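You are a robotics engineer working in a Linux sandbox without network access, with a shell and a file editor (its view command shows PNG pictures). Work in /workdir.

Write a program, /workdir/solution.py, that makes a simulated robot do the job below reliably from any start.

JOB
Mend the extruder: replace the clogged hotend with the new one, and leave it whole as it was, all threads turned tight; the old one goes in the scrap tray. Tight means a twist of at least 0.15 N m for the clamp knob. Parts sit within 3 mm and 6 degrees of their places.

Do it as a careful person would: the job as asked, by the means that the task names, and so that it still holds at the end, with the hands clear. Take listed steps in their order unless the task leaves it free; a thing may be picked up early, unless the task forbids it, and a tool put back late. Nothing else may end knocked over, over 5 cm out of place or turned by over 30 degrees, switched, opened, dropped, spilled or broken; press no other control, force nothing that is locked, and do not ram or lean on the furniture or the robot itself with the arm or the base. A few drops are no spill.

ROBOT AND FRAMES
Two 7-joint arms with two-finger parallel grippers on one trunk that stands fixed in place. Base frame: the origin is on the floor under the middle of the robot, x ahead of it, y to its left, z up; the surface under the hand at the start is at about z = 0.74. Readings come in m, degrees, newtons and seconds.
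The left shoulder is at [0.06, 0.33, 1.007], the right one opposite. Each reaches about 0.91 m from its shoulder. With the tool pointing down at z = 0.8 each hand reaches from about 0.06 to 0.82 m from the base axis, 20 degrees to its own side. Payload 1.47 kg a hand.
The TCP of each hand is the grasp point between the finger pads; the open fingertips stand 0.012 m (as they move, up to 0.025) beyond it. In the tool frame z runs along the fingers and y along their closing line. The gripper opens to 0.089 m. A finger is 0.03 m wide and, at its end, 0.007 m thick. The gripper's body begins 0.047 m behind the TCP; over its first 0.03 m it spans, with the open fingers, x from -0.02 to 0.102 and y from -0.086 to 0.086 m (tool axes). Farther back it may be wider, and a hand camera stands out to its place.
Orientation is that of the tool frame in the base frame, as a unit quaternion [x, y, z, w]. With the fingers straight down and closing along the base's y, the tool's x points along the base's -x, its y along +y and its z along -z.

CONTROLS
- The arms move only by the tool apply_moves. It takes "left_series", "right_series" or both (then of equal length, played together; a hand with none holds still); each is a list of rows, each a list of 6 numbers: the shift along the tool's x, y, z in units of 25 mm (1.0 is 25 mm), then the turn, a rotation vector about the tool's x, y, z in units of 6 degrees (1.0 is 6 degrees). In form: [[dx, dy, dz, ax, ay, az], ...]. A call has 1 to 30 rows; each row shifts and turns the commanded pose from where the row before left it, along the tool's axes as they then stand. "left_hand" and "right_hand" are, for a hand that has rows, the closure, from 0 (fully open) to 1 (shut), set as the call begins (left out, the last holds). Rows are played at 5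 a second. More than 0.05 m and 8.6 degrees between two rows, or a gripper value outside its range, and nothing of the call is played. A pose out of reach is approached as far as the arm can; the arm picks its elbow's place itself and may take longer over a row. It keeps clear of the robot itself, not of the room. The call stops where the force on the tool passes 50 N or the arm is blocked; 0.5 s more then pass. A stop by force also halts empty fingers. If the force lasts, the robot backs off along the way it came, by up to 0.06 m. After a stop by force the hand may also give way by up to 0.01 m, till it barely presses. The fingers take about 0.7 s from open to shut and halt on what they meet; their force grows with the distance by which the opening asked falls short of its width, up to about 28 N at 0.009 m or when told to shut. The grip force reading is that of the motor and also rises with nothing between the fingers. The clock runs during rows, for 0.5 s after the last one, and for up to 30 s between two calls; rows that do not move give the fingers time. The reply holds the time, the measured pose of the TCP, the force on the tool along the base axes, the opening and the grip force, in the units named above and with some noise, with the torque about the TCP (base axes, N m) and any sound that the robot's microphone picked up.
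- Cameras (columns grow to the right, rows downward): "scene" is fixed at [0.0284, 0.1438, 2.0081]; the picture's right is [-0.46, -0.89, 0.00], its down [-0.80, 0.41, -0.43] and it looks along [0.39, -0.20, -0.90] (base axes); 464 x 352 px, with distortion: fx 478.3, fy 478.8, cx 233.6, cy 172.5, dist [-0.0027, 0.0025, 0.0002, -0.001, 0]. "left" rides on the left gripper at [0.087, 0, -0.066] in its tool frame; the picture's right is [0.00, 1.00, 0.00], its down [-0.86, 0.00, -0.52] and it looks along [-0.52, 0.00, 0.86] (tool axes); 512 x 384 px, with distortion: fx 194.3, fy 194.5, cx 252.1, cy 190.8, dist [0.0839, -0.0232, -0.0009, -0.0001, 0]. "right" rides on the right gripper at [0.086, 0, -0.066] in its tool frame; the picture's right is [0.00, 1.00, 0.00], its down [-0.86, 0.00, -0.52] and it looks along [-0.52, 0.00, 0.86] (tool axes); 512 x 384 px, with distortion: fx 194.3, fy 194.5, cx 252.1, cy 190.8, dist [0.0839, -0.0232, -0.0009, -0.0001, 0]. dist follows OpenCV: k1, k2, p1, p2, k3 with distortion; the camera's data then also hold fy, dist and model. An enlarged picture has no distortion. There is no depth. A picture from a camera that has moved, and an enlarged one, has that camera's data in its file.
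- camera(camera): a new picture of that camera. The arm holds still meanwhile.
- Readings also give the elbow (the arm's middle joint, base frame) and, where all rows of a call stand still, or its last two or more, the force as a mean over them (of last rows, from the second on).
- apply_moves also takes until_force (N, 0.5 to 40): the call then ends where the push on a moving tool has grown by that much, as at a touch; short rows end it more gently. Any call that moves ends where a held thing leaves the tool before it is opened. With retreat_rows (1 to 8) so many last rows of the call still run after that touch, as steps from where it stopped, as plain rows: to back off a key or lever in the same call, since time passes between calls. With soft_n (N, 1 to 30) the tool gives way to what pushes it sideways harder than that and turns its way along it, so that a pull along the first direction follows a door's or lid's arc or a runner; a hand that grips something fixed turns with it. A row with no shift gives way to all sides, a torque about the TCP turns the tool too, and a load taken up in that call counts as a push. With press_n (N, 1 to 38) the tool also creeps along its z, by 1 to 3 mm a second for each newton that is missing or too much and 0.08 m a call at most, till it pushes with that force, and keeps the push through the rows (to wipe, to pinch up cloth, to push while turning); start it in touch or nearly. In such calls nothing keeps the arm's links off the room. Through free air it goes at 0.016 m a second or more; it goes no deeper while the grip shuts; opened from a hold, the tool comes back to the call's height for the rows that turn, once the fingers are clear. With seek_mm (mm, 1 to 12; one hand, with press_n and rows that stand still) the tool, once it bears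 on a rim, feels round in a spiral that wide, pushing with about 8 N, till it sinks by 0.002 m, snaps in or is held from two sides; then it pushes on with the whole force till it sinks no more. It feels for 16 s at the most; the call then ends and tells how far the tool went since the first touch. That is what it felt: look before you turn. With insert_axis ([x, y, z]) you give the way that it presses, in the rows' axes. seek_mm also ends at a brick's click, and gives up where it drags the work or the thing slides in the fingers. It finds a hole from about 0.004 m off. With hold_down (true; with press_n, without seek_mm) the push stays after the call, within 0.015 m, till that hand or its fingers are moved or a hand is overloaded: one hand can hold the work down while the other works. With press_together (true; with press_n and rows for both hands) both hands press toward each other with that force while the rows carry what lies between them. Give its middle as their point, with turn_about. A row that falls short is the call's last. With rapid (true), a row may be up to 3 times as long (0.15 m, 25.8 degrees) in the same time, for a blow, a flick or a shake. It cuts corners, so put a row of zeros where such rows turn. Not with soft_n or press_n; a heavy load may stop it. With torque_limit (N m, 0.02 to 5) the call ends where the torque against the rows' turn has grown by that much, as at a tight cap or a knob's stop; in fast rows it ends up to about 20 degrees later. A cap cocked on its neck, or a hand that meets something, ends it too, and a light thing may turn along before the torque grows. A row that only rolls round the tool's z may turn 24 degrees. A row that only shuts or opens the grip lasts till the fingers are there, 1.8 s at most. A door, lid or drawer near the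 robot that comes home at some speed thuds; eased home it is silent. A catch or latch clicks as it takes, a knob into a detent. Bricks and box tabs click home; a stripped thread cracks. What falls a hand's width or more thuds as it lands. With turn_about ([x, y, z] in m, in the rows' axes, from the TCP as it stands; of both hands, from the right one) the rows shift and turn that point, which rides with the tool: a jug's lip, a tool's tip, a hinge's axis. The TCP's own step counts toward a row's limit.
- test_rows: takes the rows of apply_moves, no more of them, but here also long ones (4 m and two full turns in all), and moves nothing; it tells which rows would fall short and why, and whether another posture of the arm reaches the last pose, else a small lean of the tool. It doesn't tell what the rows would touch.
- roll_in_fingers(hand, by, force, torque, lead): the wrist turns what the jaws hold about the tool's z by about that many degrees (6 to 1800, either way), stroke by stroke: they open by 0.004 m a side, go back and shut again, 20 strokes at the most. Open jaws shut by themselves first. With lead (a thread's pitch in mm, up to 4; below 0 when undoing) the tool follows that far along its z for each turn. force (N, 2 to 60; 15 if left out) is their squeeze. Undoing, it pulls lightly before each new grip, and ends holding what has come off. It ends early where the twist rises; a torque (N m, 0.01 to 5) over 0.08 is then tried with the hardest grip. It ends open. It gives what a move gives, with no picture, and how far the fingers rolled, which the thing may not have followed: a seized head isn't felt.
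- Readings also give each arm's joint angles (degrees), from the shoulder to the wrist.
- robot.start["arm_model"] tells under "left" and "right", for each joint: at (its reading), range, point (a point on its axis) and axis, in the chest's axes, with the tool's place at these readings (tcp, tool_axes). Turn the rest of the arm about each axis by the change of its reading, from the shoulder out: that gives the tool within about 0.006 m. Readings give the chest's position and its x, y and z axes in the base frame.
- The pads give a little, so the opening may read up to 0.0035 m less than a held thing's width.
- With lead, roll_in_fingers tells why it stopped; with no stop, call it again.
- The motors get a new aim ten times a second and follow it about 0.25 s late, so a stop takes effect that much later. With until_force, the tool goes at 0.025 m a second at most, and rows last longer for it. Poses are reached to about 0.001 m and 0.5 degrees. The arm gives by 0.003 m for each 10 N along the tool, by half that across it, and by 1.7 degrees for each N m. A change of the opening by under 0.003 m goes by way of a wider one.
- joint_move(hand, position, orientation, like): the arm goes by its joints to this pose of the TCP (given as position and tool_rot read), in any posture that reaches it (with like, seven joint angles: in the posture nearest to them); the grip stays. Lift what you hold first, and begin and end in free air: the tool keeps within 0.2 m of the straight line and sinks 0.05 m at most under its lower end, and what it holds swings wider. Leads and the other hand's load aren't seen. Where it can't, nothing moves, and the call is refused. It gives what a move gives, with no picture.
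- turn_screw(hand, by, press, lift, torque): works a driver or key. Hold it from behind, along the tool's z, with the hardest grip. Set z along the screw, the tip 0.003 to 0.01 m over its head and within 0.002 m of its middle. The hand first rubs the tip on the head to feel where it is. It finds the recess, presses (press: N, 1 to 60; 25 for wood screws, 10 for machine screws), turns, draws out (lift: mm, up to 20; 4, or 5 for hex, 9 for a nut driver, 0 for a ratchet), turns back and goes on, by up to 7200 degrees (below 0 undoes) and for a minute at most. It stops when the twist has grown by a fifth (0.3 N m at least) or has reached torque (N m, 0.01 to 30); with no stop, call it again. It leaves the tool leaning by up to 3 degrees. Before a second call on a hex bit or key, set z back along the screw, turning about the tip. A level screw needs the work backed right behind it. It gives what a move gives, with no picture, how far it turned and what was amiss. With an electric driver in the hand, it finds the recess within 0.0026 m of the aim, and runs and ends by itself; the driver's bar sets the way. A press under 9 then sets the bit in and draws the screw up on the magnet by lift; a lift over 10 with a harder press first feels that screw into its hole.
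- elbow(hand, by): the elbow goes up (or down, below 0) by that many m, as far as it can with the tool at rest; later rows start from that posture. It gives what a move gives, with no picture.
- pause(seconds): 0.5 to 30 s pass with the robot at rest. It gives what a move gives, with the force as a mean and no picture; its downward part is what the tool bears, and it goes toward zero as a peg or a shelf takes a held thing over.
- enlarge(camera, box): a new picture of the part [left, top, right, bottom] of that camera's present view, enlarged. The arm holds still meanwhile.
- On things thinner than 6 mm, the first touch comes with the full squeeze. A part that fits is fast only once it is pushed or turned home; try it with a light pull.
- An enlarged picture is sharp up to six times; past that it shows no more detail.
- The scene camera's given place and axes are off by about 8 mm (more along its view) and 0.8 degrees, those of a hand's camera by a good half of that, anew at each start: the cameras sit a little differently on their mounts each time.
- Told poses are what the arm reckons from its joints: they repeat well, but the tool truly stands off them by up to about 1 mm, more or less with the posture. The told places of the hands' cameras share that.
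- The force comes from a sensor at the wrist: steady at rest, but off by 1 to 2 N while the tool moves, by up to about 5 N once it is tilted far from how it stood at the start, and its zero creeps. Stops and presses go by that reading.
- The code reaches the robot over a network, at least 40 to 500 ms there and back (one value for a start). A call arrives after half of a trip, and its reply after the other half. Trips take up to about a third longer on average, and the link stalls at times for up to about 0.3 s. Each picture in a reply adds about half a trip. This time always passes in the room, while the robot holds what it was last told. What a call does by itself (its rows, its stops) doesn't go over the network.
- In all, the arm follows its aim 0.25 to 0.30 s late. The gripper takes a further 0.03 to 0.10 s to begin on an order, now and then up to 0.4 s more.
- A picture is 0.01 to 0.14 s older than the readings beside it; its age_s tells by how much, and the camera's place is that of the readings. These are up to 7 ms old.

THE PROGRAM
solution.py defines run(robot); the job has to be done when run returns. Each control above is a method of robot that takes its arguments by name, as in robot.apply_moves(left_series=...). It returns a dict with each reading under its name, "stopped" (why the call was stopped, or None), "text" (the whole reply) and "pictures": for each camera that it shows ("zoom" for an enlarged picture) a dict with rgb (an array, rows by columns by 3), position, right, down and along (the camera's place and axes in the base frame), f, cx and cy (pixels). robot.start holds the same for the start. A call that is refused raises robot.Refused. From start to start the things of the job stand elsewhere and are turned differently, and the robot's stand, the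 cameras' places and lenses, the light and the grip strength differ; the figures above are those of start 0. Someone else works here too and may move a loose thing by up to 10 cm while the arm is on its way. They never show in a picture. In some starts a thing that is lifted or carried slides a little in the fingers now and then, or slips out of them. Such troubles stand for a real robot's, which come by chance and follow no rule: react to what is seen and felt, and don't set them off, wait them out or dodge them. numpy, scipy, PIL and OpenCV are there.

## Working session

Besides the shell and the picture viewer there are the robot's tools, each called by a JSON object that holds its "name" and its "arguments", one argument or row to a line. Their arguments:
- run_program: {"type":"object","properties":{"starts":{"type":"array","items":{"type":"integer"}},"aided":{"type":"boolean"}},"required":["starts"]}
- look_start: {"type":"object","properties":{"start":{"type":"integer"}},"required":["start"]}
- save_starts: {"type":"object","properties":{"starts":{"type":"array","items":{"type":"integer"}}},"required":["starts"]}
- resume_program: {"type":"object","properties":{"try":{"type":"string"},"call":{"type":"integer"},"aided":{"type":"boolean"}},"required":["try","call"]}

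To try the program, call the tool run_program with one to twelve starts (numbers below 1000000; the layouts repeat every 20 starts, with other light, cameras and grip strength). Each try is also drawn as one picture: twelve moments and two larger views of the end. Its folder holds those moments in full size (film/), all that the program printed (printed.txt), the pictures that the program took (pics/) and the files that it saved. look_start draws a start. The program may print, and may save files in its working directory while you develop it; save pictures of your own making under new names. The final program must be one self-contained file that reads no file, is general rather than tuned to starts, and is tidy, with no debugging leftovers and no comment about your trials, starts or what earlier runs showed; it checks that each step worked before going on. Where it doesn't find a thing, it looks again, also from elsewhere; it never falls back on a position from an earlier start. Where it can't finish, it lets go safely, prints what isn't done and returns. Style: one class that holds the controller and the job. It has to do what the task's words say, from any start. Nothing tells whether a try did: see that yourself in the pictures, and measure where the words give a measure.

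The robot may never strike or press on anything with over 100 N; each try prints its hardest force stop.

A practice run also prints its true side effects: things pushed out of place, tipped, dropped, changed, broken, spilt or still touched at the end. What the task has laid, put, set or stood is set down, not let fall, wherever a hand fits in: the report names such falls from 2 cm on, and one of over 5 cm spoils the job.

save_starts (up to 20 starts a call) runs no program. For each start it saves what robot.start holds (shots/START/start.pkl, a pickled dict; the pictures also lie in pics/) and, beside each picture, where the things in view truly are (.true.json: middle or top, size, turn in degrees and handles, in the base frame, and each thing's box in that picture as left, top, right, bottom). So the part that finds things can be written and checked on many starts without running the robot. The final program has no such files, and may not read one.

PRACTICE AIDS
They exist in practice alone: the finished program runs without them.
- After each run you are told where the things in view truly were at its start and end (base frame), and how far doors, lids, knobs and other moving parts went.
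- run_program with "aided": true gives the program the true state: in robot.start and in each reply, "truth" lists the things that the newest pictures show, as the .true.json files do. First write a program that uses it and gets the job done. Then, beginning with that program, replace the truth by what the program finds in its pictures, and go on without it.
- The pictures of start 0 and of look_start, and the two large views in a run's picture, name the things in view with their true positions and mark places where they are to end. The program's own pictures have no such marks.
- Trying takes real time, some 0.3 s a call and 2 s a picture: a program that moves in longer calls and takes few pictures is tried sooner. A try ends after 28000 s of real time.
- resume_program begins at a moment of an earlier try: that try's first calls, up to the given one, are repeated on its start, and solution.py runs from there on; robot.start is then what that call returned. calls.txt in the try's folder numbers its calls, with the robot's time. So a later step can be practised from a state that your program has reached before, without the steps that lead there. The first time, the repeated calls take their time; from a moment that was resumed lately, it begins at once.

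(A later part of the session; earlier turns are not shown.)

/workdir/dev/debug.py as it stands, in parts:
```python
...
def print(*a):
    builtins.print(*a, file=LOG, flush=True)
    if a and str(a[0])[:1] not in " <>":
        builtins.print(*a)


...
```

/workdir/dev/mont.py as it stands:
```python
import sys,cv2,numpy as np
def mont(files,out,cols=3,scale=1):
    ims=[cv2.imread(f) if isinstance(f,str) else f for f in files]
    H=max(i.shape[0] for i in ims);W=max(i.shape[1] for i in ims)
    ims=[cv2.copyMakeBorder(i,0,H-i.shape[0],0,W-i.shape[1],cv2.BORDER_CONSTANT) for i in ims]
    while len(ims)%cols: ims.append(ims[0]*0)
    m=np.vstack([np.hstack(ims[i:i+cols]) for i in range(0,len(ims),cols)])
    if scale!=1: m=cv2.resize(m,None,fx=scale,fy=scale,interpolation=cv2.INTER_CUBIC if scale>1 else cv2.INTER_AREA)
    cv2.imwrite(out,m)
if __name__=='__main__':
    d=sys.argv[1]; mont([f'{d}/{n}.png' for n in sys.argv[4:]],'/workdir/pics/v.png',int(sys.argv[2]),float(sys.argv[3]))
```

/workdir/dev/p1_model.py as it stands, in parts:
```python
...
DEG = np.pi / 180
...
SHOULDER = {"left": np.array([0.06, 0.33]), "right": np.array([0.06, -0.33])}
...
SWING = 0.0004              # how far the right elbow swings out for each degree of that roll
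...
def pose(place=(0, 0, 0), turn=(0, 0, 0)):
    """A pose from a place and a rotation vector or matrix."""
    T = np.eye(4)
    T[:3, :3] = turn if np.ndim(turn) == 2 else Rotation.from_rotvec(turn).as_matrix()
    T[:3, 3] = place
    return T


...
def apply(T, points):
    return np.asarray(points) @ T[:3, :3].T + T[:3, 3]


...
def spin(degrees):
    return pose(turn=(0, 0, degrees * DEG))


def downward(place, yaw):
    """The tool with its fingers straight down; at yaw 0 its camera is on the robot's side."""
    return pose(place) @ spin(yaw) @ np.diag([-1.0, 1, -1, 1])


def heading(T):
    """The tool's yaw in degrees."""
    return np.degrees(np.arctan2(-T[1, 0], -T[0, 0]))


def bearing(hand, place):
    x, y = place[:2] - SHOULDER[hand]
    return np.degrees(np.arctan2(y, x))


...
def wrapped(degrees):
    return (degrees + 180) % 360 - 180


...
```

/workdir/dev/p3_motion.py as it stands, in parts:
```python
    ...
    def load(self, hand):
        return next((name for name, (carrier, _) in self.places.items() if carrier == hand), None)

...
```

View /workdir/runs/013_start37/film.png

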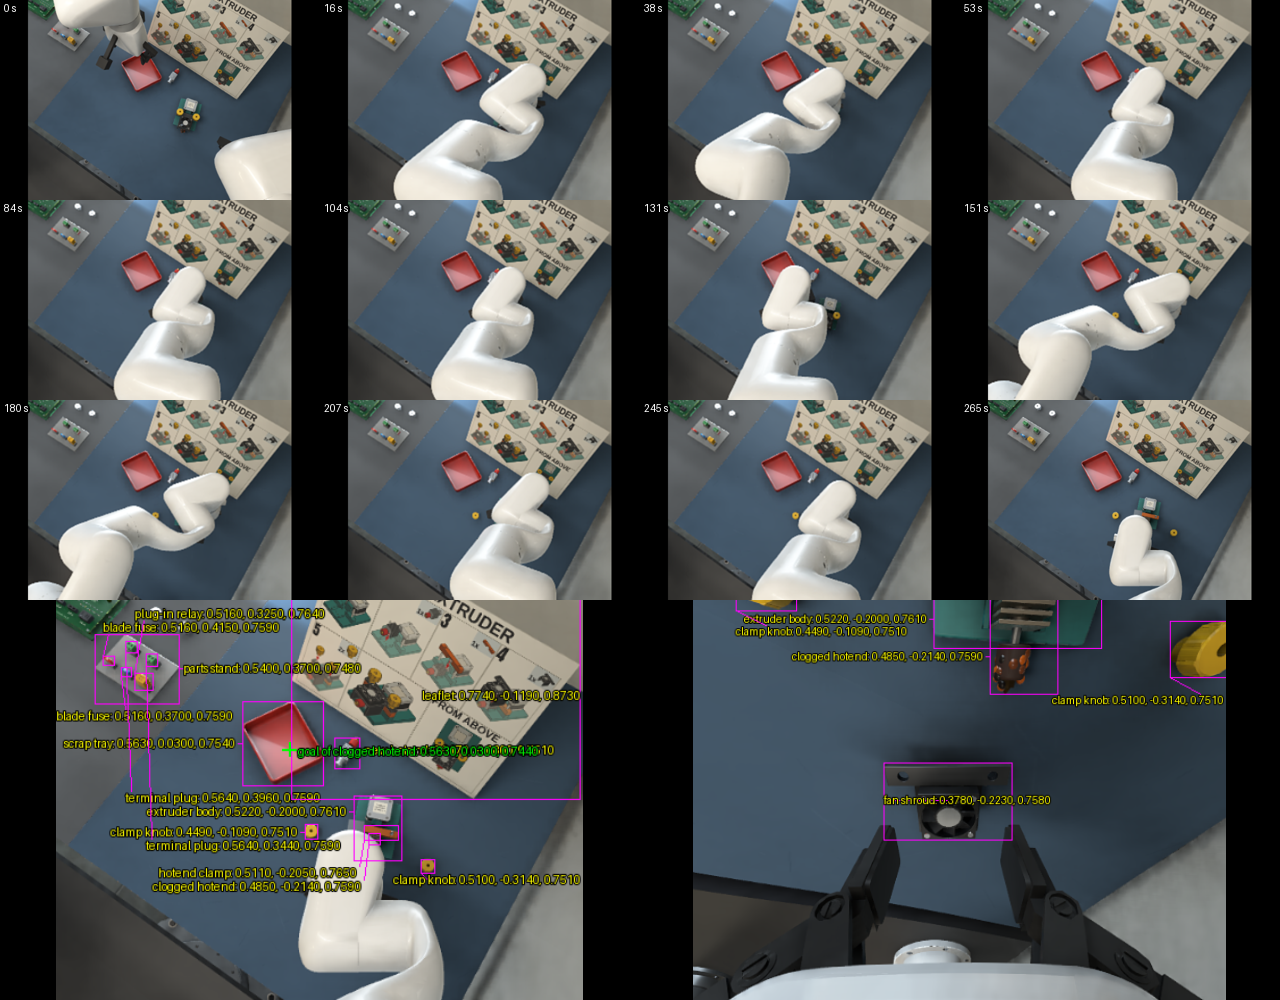

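```bash
cd /workdir/dev; ls ../shots | head -30; python3 -c "
import pickle,glob
d=pickle.load(open(sorted(glob.glob('../shots/*/start.pkl'))[0],'rb'))
import json
print(json.dumps(d['arm_model']['right'],default=str))
print([k for k in d])
"; head -30 ../runs/013_start37/calls.txt | cut -c1-300; cat > t13.py <<'EOF'
import pickle,glob,numpy as np
for s in range(20):
    import json
    p=f'/workdir/shots/{s}/start.pkl'
    d=pickle.load(open(p,'rb'))
    fs=glob.glob(f'/workdir/shots/{s}/**/*scene*.true.json',recursive=True)+glob.glob(f'/workdir/shots/{s}/**/*left*.true.json',recursive=True)+glob.glob(f'/workdir/shots/{s}/**/*right*.true.json',recursive=True)
    T={}
    for f in fs:
        j=json.load(open(f))
        for t in (j if isinstance(j,list) else j.get('things',j)):
            if 'centre' in t: T[t['name']]=t
    out=f'{s:2d}'
    for n in ('extruder body','new hotend','scrap tray'):
        c=np.array(T[n]['centre'][:2]); out+=f"  {n[:8]} {c.round(3)} yaw {T[n]['yaw']:5.0f} R {np.linalg.norm(c-(0.06,-0.33)):.3f} L {np.linalg.norm(c-(0.06,0.33)):.3f}"
    print(out)
EOF
python3 t13.py
```

```text
0
1
10
11
12
13
14
15
16
17
18
19
2
3
4
5
6
7
8
9
{"at": [-64.69, -37.16, 53.68, 124.83, 29.5, 80.63, 157.4], "range": [[-175.0, 175.0], [-116.0, 118.0], [-175.0, 175.0], [-3.0, 181.0], [-175.0, 175.0], [-95.0, 178.0], [-175.0, 175.0]], "point": [[0.06, -0.33, 0.0], [0.06, -0.33, 0.0], [-0.0157, -0.17, 0.2335], [0.0332, -0.1743, 0.2523], [0.3699, -0.2731, 0.2635], [0.3699, -0.2731, 0.2635], [0.4402, -0.3025, 0.1666]], "axis": [[0.0, 0.0, 1.0], [0.904, 0.4276, 0.0], [-0.2583, 0.5461, 0.7969], [0.2608, 0.8337, -0.4867], [0.9111, -0.3793, -0.1616], [0.3842, 0.9232, -0.0009], [0.0008, -0.0013, -1.0]], "slides": [false, false, false, false, false, false, false], "tcp":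 [0.4403, -0.3026, 0.0168], "tool_axes": [[-1.0, -0.0001, -0.0008], [-0.0001, 1.0, -0.0013], [0.0008, -0.0013, -1.0]]}
['stopped', 'text', 'clock', 'left_position', 'left_tool_rot', 'left_wrist_force', 'left_wrist_torque', 'left_finger_gap', 'left_finger_force', 'left_joint angles', 'left_elbow', 'right_position', 'right_tool_rot', 'right_wrist_force', 'right_wrist_torque', 'right_finger_gap', 'right_finger_force', 'right_joint angles', 'right_elbow', 'chest position', 'chest axes', 'pictures', 'arm_model']
1 0.3 s camera
2 1.0 s enlarge
3 2.5 s camera
4 3.1 s enlarge
5 4.1 s camera
6 4.8 s enlarge
7 9.9 s apply_moves
8 13.6 s apply_moves
9 13.9 s enlarge
10 15.8 s camera
11 18.5 s apply_moves
12 18.8 s enlarge
13 19.6 s camera
14 22.2 s apply_moves
15 22.6 s enlarge
16 23.3 s camera
17 26.0 s apply_moves
18 26.3 s enlarge
19 27.1 s camera
20 32.1 s apply_moves
21 32.4 s enlarge
22 35.9 s apply_moves
23 37.6 s apply_moves
24 42.2 s apply_moves
25 46.3 s apply_moves
26 53.1 s apply_moves
27 57.6 s apply_moves
28 64.9 s apply_moves
29 69.0 s apply_moves
30 75.8 s apply_moves
 0  extruder [ 0.459 -0.135] yaw  -122 R 0.444 L 0.613  new hote [ 0.489 -0.011] yaw   155 R 0.535 L 0.548  scrap tr [0.525 0.13 ] yaw   -90 R 0.654 L 0.506
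 1  extruder [ 0.633 -0.284] yaw  -160 R 0.575 L 0.840  new hote [ 0.562 -0.152] yaw  -151 R 0.533 L 0.696  scrap tr [0.575 0.03 ] yaw   -90 R 0.628 L 0.596
 2  extruder [ 0.657 -0.17 ] yaw   -97 R 0.618 L 0.779  new hote [ 0.633 -0.023] yaw    54 R 0.650 L 0.673  scrap tr [0.575 0.13 ] yaw   -90 R 0.691 L 0.552
 3  extruder [ 0.559 -0.193] yaw  -153 R 0.517 L 0.723  new hote [ 0.467 -0.035] yaw   -97 R 0.503 L 0.547  scrap tr [0.44  0.083] yaw   -57 R 0.561 L 0.453
 4  extruder [ 0.628 -0.088] yaw   -19 R 0.617 L 0.705  new hote [ 0.415 -0.01 ] yaw    65 R 0.478 L 0.492  scrap tr [0.525 0.18 ] yaw   -90 R 0.690 L 0.489
 5  extruder [ 0.531 -0.161] yaw  -127 R 0.500 L 0.680  new hote [0.576 0.057] yaw   -29 R 0.645 L 0.584  scrap tr [0.525 0.18 ] yaw   -90 R 0.690 L 0.489
 6  extruder [ 0.469 -0.126] yaw   -93 R 0.457 L 0.613  new hote [0.48  0.109] yaw    91 R 0.608 L 0.475  scrap tr [0.607 0.03 ] yaw    91 R 0.655 L 0.624
 7  extruder [ 0.623 -0.154] yaw   -27 R 0.590 L 0.742  new hote [0.666 0.   ] yaw   166 R 0.690 L 0.690  scrap tr [0.575 0.18 ] yaw   -90 R 0.725 L 0.536
 8  extruder [ 0.684 -0.086] yaw  -109 R 0.670 L 0.750  new hote [ 0.555 -0.057] yaw   130 R 0.565 L 0.628  scrap tr [0.622 0.107] yaw   131 R 0.712 L 0.605
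 9  extruder [ 0.719 -0.132] yaw   -89 R 0.688 L 0.805  new hote [0.661 0.019] yaw   148 R 0.695 L 0.677  scrap tr [0.675 0.18 ] yaw   -90 R 0.799 L 0.633
10  extruder [ 0.55  -0.281] yaw   -99 R 0.492 L 0.783  new hote [ 0.406 -0.17 ] yaw    48 R 0.381 L 0.608  scrap tr [ 0.572 -0.065] yaw    54 R 0.577 L 0.647
11  extruder [ 0.593 -0.252] yaw    -7 R 0.539 L 0.789  new hote [ 0.689 -0.229] yaw    89 R 0.637 L 0.841  scrap tr [ 0.606 -0.014] yaw   125 R 0.631 L 0.645
12  extruder [ 0.651 -0.197] yaw   -72 R 0.606 L 0.792  new hote [ 0.522 -0.132] yaw   174 R 0.503 L 0.653  scrap tr [0.625 0.08 ] yaw   -90 R 0.698 L 0.618
13  extruder [ 0.701 -0.083] yaw   -74 R 0.687 L 0.763  new hote [ 0.513 -0.061] yaw   150 R 0.527 L 0.598  scrap tr [0.625 0.18 ] yaw   -90 R 0.761 L 0.585
14  extruder [ 0.575 -0.043] yaw   -85 R 0.590 L 0.636  new hote [0.554 0.045] yaw   -99 R 0.620 L 0.570  scrap tr [0.471 0.152] yaw   -99 R 0.633 L 0.448
15  extruder [ 0.623 -0.129] yaw   -60 R 0.598 L 0.726  new hote [ 0.481 -0.12 ] yaw  -175 R 0.470 L 0.616  scrap tr [0.511 0.08 ] yaw  -158 R 0.610 L 0.516
16  extruder [ 0.547 -0.111] yaw  -126 R 0.534 L 0.657  new hote [0.644 0.045] yaw    68 R 0.694 L 0.650  scrap tr [0.519 0.15 ] yaw   171 R 0.664 L 0.493
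17  extruder [ 0.52  -0.202] yaw   -75 R 0.477 L 0.703  new hote [ 0.617 -0.081] yaw    89 R 0.610 L 0.692  scrap tr [0.563 0.03 ] yaw   152 R 0.619 L 0.586
18  extruder [ 0.693 -0.18 ] yaw   -49 R 0.651 L 0.813  new hote [ 0.709 -0.044] yaw     3 R 0.709 L 0.749  scrap tr [ 0.515 -0.19 ] yaw   -19 R 0.476 L 0.691
19  extruder [ 0.603 -0.282] yaw  -114 R 0.545 L 0.818  new hote [ 0.522 -0.146] yaw  -143 R 0.497 L 0.663  scrap tr [0.524 0.014] yaw    97 R 0.578 L 0.561
```

```bash
cd /workdir/dev; export OMP_NUM_THREADS=1 OPENBLAS_NUM_THREADS=1; cat > kin.py <<'EOF'
from off import *
AM=pickle.load(open('/workdir/shots/0/start.pkl','rb'))['arm_model']
def fk(hand,q):
    a=AM[hand]; T=pose((0,0,1.007)); P=[];A=[]
    for p,ax,q0,qi in zip(np.array(a['point']),np.array(a['axis']),a['at'],q):
        P.append(apply(T,p)); A.append(T[:3,:3]@ax)
        T=T@pose(p)@pose(turn=ax/norm(ax)*(qi-q0)*DEG)@pose(-p)
    R=Rotation.from_matrix(np.array(a['tool_axes']).T).as_matrix()
    E=T@pose(a['tcp'],R); P=np.array(P);A=np.array(A)
    return E,P,np.vstack([np.cross(A,E[:3,3]-P).T,A.T])
def ik(hand,q,T,w=np.ones(7),n=4):
    q=np.array(q,float); lo,hi=np.array(AM[hand]['range']).T
    for _ in range(n):
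        E,P,J=fk(hand,q); e=np.r_[T[:3,3]-E[:3,3],Rotation.from_matrix(T[:3,:3]@E[:3,:3].T).as_rotvec()]
        Jw=J*w
        q=np.clip(q+w*(Jw.T@np.linalg.solve(Jw@Jw.T+1e-4*np.eye(6),e))/DEG,lo,hi)
    return q,norm(e[:3])
def sim(hand,q,poses):
    el=[]
    for T in poses:
        q,e=ik(hand,q,T,n=3); el.append(fk(hand,q)[1][3])
    return q,np.array(el)
def lin(q,hand,end,n=30,dyaw=None):
    s=fk(hand,q)[0]; y0=heading(s); dy=wrapped(heading(end)-y0) if dyaw is None else dyaw
    return [downward(s[:3,3]+(end[:3,3]-s[:3,3])*u,y0+dy*u) for u in np.arange(1,n+1)/n]
if __name__=='__main__':
  for run in sys.argv[1:]:
    prev=None
    for p in sorted(glob.glob(f'/workdir/runs/{run}/v*r.pkl')):
        r=pickle.load(open(p,'rb'))['state']['reply']; q=np.array(r['right_joint angles'])
        T=pose(r['right_position'],Rotation.from_quat(r['right_tool_rot']).as_matrix())
        if prev is not None and norm(q-prev)>1:
            dy=wrapped(heading(T)-heading(fk('right',prev)[0])); want=-(q[6]-prev[6]); dy+=360*round((want-dy)/360)
            qs,el=sim('right',prev,lin(prev,'right',T,dyaw=dy))
            print(p[-9:-4],'true',np.round(r['right_elbow'],3),'sim',el[-1].round(3),(qs-q).round(0))
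        prev=q
EOF
python3 kin.py 013_start37 013_start41 | head -70
python3 - <<'EOF'
from kin import *
q=[-116.6, -8.6, 131.8, 133.3, 9.6, 41.1, -10.1]
s=fk('right',q)[0]
print(sim('right',q,lin(q,'right',downward((.392,-.2455,.8236),heading(s)-15)))[1][-1])
# reach
for z in (0.775,0.80,0.84,0.87):
  for tilt in (0,10,20,30):
    q=np.array([0,30,0,70,0,80,0.]);best=0
    for r in np.arange(0.6,0.95,0.005):
        T=pose((0.06+r,-0.33,z))@pose(turn=(0,-tilt*DEG,0))@downward((0,0,0),160)
        q,e=ik('right',q,T,n=20)
        if e<1e-3: best=(round(r,3),q.round(0))
    print(z,tilt,best)
EOF
```

```text
v009r true [ 0.125 -0.205  1.269] sim [ 0.125 -0.207  1.27 ] [-0.  0.  0.  0. -1. -0.  1.]
v012r true [ 0.142 -0.236  1.277] sim [ 0.142 -0.237  1.277] [-0.  0.  0. -0.  0.  0.  0.]
v015r true [ 0.169 -0.244  1.27 ] sim [ 0.17  -0.246  1.271] [-1.  0.  1.  0.  0. -0. -0.]
v018r true [ 0.152 -0.277  1.285] sim [ 0.153 -0.281  1.285] [-5.  0.  5. -0. -2.  0.  1.]
v021r true [ 0.12  -0.182  1.258] sim [ 0.123 -0.192  1.263] [-2.  2.  2.  0. -3. -1.  2.]
v045r true [ 0.14  -0.243  1.28 ] sim [ 0.145 -0.254  1.282] [-9.  1.  9.  0. -4. -1.  3.]
v049r true [ 0.124 -0.266  1.29 ] sim [ 0.125 -0.267  1.291] [-3.  0.  3. -0. -1.  0.  1.]
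v051r true [ 0.133 -0.161  1.241] sim [ 0.131 -0.151  1.234] [ 1. -3. -2. -0.  3.  1. -2.]
v075r true [ 0.172 -0.282  1.278] sim [ 0.172 -0.291  1.28 ] [-6.  1.  6.  0. -3. -1.  3.]
v079r true [ 0.148 -0.295  1.289] sim [ 0.148 -0.298  1.29 ] [-3.  0.  3.  0. -1. -0.  1.]
v081r true [ 0.13  -0.277  1.291] sim [ 0.13  -0.276  1.291] [ 1. -0. -1. -0.  1.  0. -0.]
v011r true [ 0.231 -0.199  1.212] sim [ 0.243 -0.396  1.233] [-79.  -7.  97.   1. -62.  -5.  38.]
v014r true [ 0.235 -0.23   1.226] sim [ 0.235 -0.23   1.226] [ 0. -0. -0.  0. -0. -0.  0.]
v017r true [ 0.252 -0.267  1.226] sim [ 0.252 -0.267  1.226] [ 0. -0. -0.  0.  0. -0. -0.]
v020r true [ 0.235 -0.306  1.247] sim [ 0.235 -0.307  1.247] [-1. -0.  1.  0. -1.  0.  0.]
v023r true [ 0.252 -0.196  1.191] sim [ 0.252 -0.196  1.19 ] [-0.  0.  0. -0.  0.  0. -0.]
v047r true [ 0.29  -0.277  1.189] sim [ 0.288 -0.274  1.19 ] [ 1. -0. -2.  0.  2. -0. -1.]
v051r true [ 0.28  -0.281  1.201] sim [ 0.279 -0.28   1.203] [ 0. -0. -1.  1.  1. -1. -0.]
v053r true [ 0.215 -0.219  1.235] sim [ 0.215 -0.217  1.235] [ 0.  0. -0. -0.  0.  0. -0.]
v077r true [ 0.183 -0.328  1.278] sim [ 0.181 -0.311  1.279] [ 14.  -0. -14.   0.   6.  -0.  -4.]
v081r true [ 0.16  -0.327  1.287] sim [ 0.16  -0.327  1.287] [ 0. -0. -0.  0.  0. -0. -0.]
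v083r true [ 0.231 -0.277  1.245] sim [ 0.232 -0.275  1.244] [ 1.  0. -1. -0.  1.  0. -0.]
v088r true [ 0.18  -0.316  1.279] sim [ 0.182 -0.316  1.278] [ 0.  0. -0. -1.  1.  1. -1.]
v094r true [ 0.171 -0.271  1.277] sim [ 0.165 -0.321  1.286] [-32.  -7.  33.   1. -15.  -3.  11.]
v096r true [ 0.235 -0.222  1.223] sim [ 0.236 -0.224  1.223] [-1. -0.  1. -0. -0.  0.  0.]
v101r true [ 0.29  -0.267  1.186] sim [ 0.289 -0.264  1.185] [ 1.  0. -1.  0.  1. -0. -0.]
v105r true [ 0.271 -0.267  1.207] sim [ 0.272 -0.267  1.207] [-0.  0.  0. -0. -1.  0.  1.]
v107r true [ 0.225 -0.218  1.228] sim [ 0.224 -0.219  1.229] [-0. -0.  0.  0. -0. -0.  0.]
v112r true [ 0.209 -0.134  1.175] sim [ 0.208 -0.133  1.175] [ 0. -0. -0.  0. -0. -0. -0.]
v117r true [ 0.206 -0.14   1.183] sim [ 0.205 -0.138  1.182] [ 1.  0. -1.  0.  1.  0. -0.]
v119r true [ 0.181 -0.203  1.247] sim [ 0.182 -0.204  1.248] [-0. -0.  0.  0. -0. -0.  0.]
v124r true [ 0.228 -0.218  1.226] sim [ 0.228 -0.218  1.226] [-0. -0.  0.  0.  0. -0. -0.]
v126r true [ 0.234 -0.214  1.219] sim [ 0.234 -0.214  1.219] [ 0.  0. -0.  0.  0. -0. -0.]
v131r true [ 0.223 -0.222  1.232] sim [ 0.223 -0.22   1.23 ] [ 0.  0. -1. -0.  1.  0. -1.]
v133r true [ 0.272 -0.27   1.207] sim [ 0.272 -0.27   1.207] [ 0. -0.  0.  0. -0. -0.  0.]
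v138r true [ 0.244 -0.226  1.217] sim [ 0.243 -0.223  1.216] [ 1.  0. -1.  0.  1. -0. -0.]
v140r true [ 0.247 -0.225  1.213] sim [ 0.247 -0.224  1.213] [ 0.  0. -0.  0. -0. -0.  0.]
v144r true [ 0.236 -0.228  1.224] sim [ 0.236 -0.229  1.225] [-0. -0.  0.  0. -1. -0.  1.]
v146r true [ 0.168 -0.274  1.278] sim [ 0.169 -0.276  1.279] [-1. -0.  1. -0. -0.  0.  0.]
v151r true [ 0.224 -0.221  1.231] sim [ 0.223 -0.22   1.23 ] [ 0.  0. -0.  0.  0. -0. -0.]
v153r true [ 0.228 -0.218  1.225] sim [ 0.23  -0.218  1.224] [-0.  0.  0. -0.  1.  1. -0.]
v157r true [ 0.222 -0.224  1.233] sim [ 0.222 -0.222  1.232] [ 0.  0. -1. -0.  0.  0. -0.]
v159r true [ 0.26  -0.204  1.187] sim [ 0.26  -0.202  1.187] [ 1.  0. -1.  0.  0. -0. -0.]
v164r true [ 0.26  -0.3    1.225] sim [ 0.26  -0.301  1.225] [-0. -0.  0.  0. -0. -0.  0.]
v166r true [ 0.264 -0.3    1.222] sim [ 0.264 -0.299  1.222] [ 0. -0. -0.  0.  0. -0. -0.]
v204r true [ 0.252 -0.22   1.206] sim [ 0.253 -0.225  1.209] [-2. -1.  2. -0. -2. -1.  1.]
v206r true [ 0.154 -0.258  1.28 ] sim [ 0.154 -0.259  1.28 ] [-1. -0.  1. -0. -1.  0.  1.]
v211r true [ 0.223 -0.289  1.253] sim [ 0.223 -0.287  1.252] [ 1.  0. -1. -0.  1.  0. -1.]
v213r true [ 0.228 -0.287  1.249] sim [ 0.228 -0.288  1.249] [-0.  0. -0.  0.  1.  0. -1.]
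v253r true [ 0.22  -0.201  1.222] sim [ 0.22  -0.208  1.226] [-2. -1.  2.  0. -2. -1.  1.]
v255r true [ 0.222 -0.196  1.218] sim [ 0.222 -0.195  1.218] [ 0.  0. -1.  0.  0. -0. -0.]
v261r true [ 0.221 -0.19   1.214] sim [ 0.221 -0.19   1.215] [-0. -0.  0.  0. -0. -0.  0.]
[ 0.07718066 -0.37656504  1.30051685]
0.775 0 (np.float64(0.725), array([ 0., 79., -2., 23.,  2., 79., 20.]))
0.775 10 (np.float64(0.765), array([ 1., 76., -2., 31.,  2., 63., 20.]))
0.775 20 (np.float64(0.805), array([ 1., 82., -3., 23.,  3., 55., 19.]))
0.775 30 (np.float64(0.835), array([-2., 82.,  6., 28., -8., 40., 22.]))
0.8 0 (np.float64(0.72), array([ 1., 70., -2., 35.,  2., 75., 19.]))
0.8 10 (np.float64(0.765), array([ 0., 74., -2., 30.,  2., 66., 20.]))
0.8 20 (np.float64(0.805), array([ 0., 80., -2., 23.,  2., 57., 20.]))
0.8 30 (np.float64(0.835), array([-1., 77.,  2., 33., -2., 40., 21.]))
0.84 0 (np.float64(0.72), array([ 0., 73., -2., 23.,  2., 84., 20.]))
0.84 10 (np.float64(0.76), array([ 1., 68., -2., 35.,  2., 67., 20.]))
0.84 20 (np.float64(0.8), array([ 0., 70., -1., 35.,  1., 55., 20.]))
0.84 30 (np.float64(0.835), array([ 1., 73., -3., 34.,  4., 43., 19.]))
0.87 0 (np.float64(0.715), array([ 1., 68., -2., 27.,  2., 85., 20.]))
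0.87 10 (np.float64(0.76), array([ 0., 72., -2., 23.,  2., 75., 20.]))
0.87 20 (np.float64(0.8), array([ 0., 70., -1., 29.,  1., 60., 20.]))
0.87 30 (np.float64(0.835), array([ 1., 72., -2., 32.,  3., 47., 19.]))
```

```bash
cd /workdir/dev; export OMP_NUM_THREADS=1 OPENBLAS_NUM_THREADS=1; cat moves.py; python3 moves.py '0[01]*_start*' 2>&1 | tail -30
```

```text
# moves.py RUNGLOB: things seen on the table away from where the program believed them
from off import *
from reg import TN
for run in sorted(sum([glob.glob('/workdir/runs/'+g) for g in sys.argv[1:]],[])):
    told=set()
    for p in sorted(glob.glob(run+'/v*.pkl')):
        d=pickle.load(open(p,'rb')); m=Mender.__new__(Mender); m.__dict__.update(d['state'])
        for t in d['truth'] or []:
            names=[n for n in m.places if TN[n]==t['name'] and 'body' in m.places]
            if not names or 'centre' not in t: continue
            n=min(names,key=lambda n:norm(m.middle(n)-t['centre'])); e=norm((m.middle(n)-t['centre'])[:2])
            if e>0.018 and (n not in told):
                told.add(n); print(p[14:-4],n,m.places[n][0],f'{e*1000:.0f} mm',t['centre'],'tilt',t['tilt'],'hand',np.round(m.reply[d['hand']+'_position'],2))
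Traceback (most recent call last):
  File "/workdir/dev/moves.py", line 7, in <module>
    d=pickle.load(open(p,'rb')); m=Mender.__new__(Mender); m.__dict__.update(d['state'])
                                                                             ~^^^^^^^^^
KeyError: 'state'
```

```bash
cd /workdir/dev; export OMP_NUM_THREADS=1 OPENBLAS_NUM_THREADS=1; python3 moves.py '009_start*' '010_start*' '011_start*' '012_start*' '013_start*' 2>&1 | tail -30; python3 moves.py '010_start*' '011_start*' '012_start*' '013_start*' 2>&1 | tail -30
```

```text
010_start1/v216r right knob None 70 mm [0.456, -0.329, 0.751] tilt 0 hand [ 0.52 -0.3   0.84]
010_start4/v083r right knob None 40 mm [0.653, -0.107, 0.787] tilt 0 hand [ 0.68 -0.14  0.84]
010_start6/v288r body None 20 mm [0.487, -0.143, 0.761] tilt 0 hand [ 0.46 -0.16  0.84]
010_start6/v288r new hotend body 22 mm [0.455, -0.12, 0.759] tilt 0 hand [ 0.46 -0.16  0.84]
010_start6/v288r shroud body 24 mm [0.46, -0.122, 0.766] tilt 0 hand [ 0.46 -0.16  0.84]
010_start6/v288r left knob body 37 mm [0.494, -0.113, 0.787] tilt 0 hand [ 0.46 -0.16  0.84]
010_start8/v156r clamp None 74 mm [0.729, -0.326, 0.746] tilt 0 hand [ 0.7  -0.26  0.84]
012_start27/v114l old hotend None 60 mm [0.414, -0.133, 0.751] tilt 0 hand [ 0.44 -0.19  0.84]
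012_start29/v171r shroud None 90 mm [0.551, -0.068, 0.758] tilt 0 hand [ 0.56 -0.16  0.84]
012_start33/v120l tray None 77 mm [0.653, 0.249, 0.755] tilt 1 hand [0.63 0.18 0.81]
010_start1/v216r right knob None 70 mm [0.456, -0.329, 0.751] tilt 0 hand [ 0.52 -0.3   0.84]
010_start4/v083r right knob None 40 mm [0.653, -0.107, 0.787] tilt 0 hand [ 0.68 -0.14  0.84]
010_start6/v288r body None 20 mm [0.487, -0.143, 0.761] tilt 0 hand [ 0.46 -0.16  0.84]
010_start6/v288r new hotend body 22 mm [0.455, -0.12, 0.759] tilt 0 hand [ 0.46 -0.16  0.84]
010_start6/v288r shroud body 24 mm [0.46, -0.122, 0.766] tilt 0 hand [ 0.46 -0.16  0.84]
010_start6/v288r left knob body 37 mm [0.494, -0.113, 0.787] tilt 0 hand [ 0.46 -0.16  0.84]
010_start8/v156r clamp None 74 mm [0.729, -0.326, 0.746] tilt 0 hand [ 0.7  -0.26  0.84]
012_start27/v114l old hotend None 60 mm [0.414, -0.133, 0.751] tilt 0 hand [ 0.44 -0.19  0.84]
012_start29/v171r shroud None 90 mm [0.551, -0.068, 0.758] tilt 0 hand [ 0.56 -0.16  0.84]
012_start33/v120l tray None 77 mm [0.653, 0.249, 0.755] tilt 1 hand [0.63 0.18 0.81]
```

```bash
cd /workdir/dev; export OMP_NUM_THREADS=1 OPENBLAS_NUM_THREADS=1; cat > t14.py <<'EOF'
from kin import *
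rng=np.random.default_rng(0)
def inward(q):
    E,P,J=fk('right',q); return apply(spin(-bearing('right',E[:3,3])),P[3]-(0.06,-0.33,0))[1]
def swivel(q,goal):
    T=fk('right',q)[0]
    for _ in range(400):
        if abs(inward(q)-goal)<0.003: break
        n=np.linalg.svd(fk('right',q)[2])[2][-1]
        c=[ik('right',q+s*n*3,T,n=2)[0] for s in (-1,1)]
        q=min(c,key=lambda q:abs(inward(q)-goal))
    return q
def rnd(lo=0.3,near=None):
    while 1:
        p=np.array([rng.uniform(.33,.75),rng.uniform(-.34,.15)])
        if lo<norm(p-SHOULDER['right'])<0.7 and (near is None or norm(p-near)<0.22): return p
def go(q,p,z,r):
    s=fk('right',q)[0]; r0=160-q[6]; e=downward((*p,z),bearing('right',p)+r)
    dy=wrapped(heading(e)-heading(s)); dy+=360*round((r-r0-dy)/360)
    return sim('right',q,lin(q,'right',e,n=15,dyaw=dy))
if __name__=='__main__':
  q0=np.array([-96.5, -23.5, 107.6, 125.3, 29.5, 51.1, 137.9])
  for m in (-0.02,0.02,0.05,0.08):
    res=[]
    for i in range(60):
        p=rnd(); r=rng.uniform(15,303); q,_=go(q0,p,0.84,r)
        q=swivel(q,m+SWING*(303-r))
        p2=rnd(near=p); r2=rng.uniform(15,303)
        q,e1=go(q,p2,0.84,r2)
        p3=rnd(0.36,near=p2); r3=rng.uniform(15,303)
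        q,e2=go(q,p3,0.86,r3)
        e=np.vstack([e1,e2]); res.append((e[:,1].min(),e[:,1].max(),e[:,2].min(),inward(q)))
    res=np.array(res); print(m,'min y',np.sort(res[:,0])[:6].round(3),'max y',res[:,1].max().round(3),'minz',res[:,2].min().round(3),'inward',np.sort(res[:,3])[:4].round(3))
EOF
time python3 t14.py
```

```text
-0.02 min y [-0.429 -0.355 -0.351 -0.341 -0.339 -0.335] max y -0.038 minz 1.046 inward [-0.053 -0.043 -0.031 -0.017]
0.02 min y [-0.462 -0.446 -0.38  -0.355 -0.344 -0.339] max y -0.084 minz 1.103 inward [-0.061 -0.06  -0.053 -0.028]
0.05 min y [-0.441 -0.425 -0.388 -0.377 -0.354 -0.343] max y -0.033 minz 1.02 inward [-0.062 -0.009 -0.008  0.004]
0.08 min y [-0.391 -0.384 -0.379 -0.368 -0.359 -0.341] max y -0.032 minz 1.006 inward [-0.101 -0.091 -0.059 -0.028]
real	1m53.832s
user	1m52.553s
sys	0m0.092s
```

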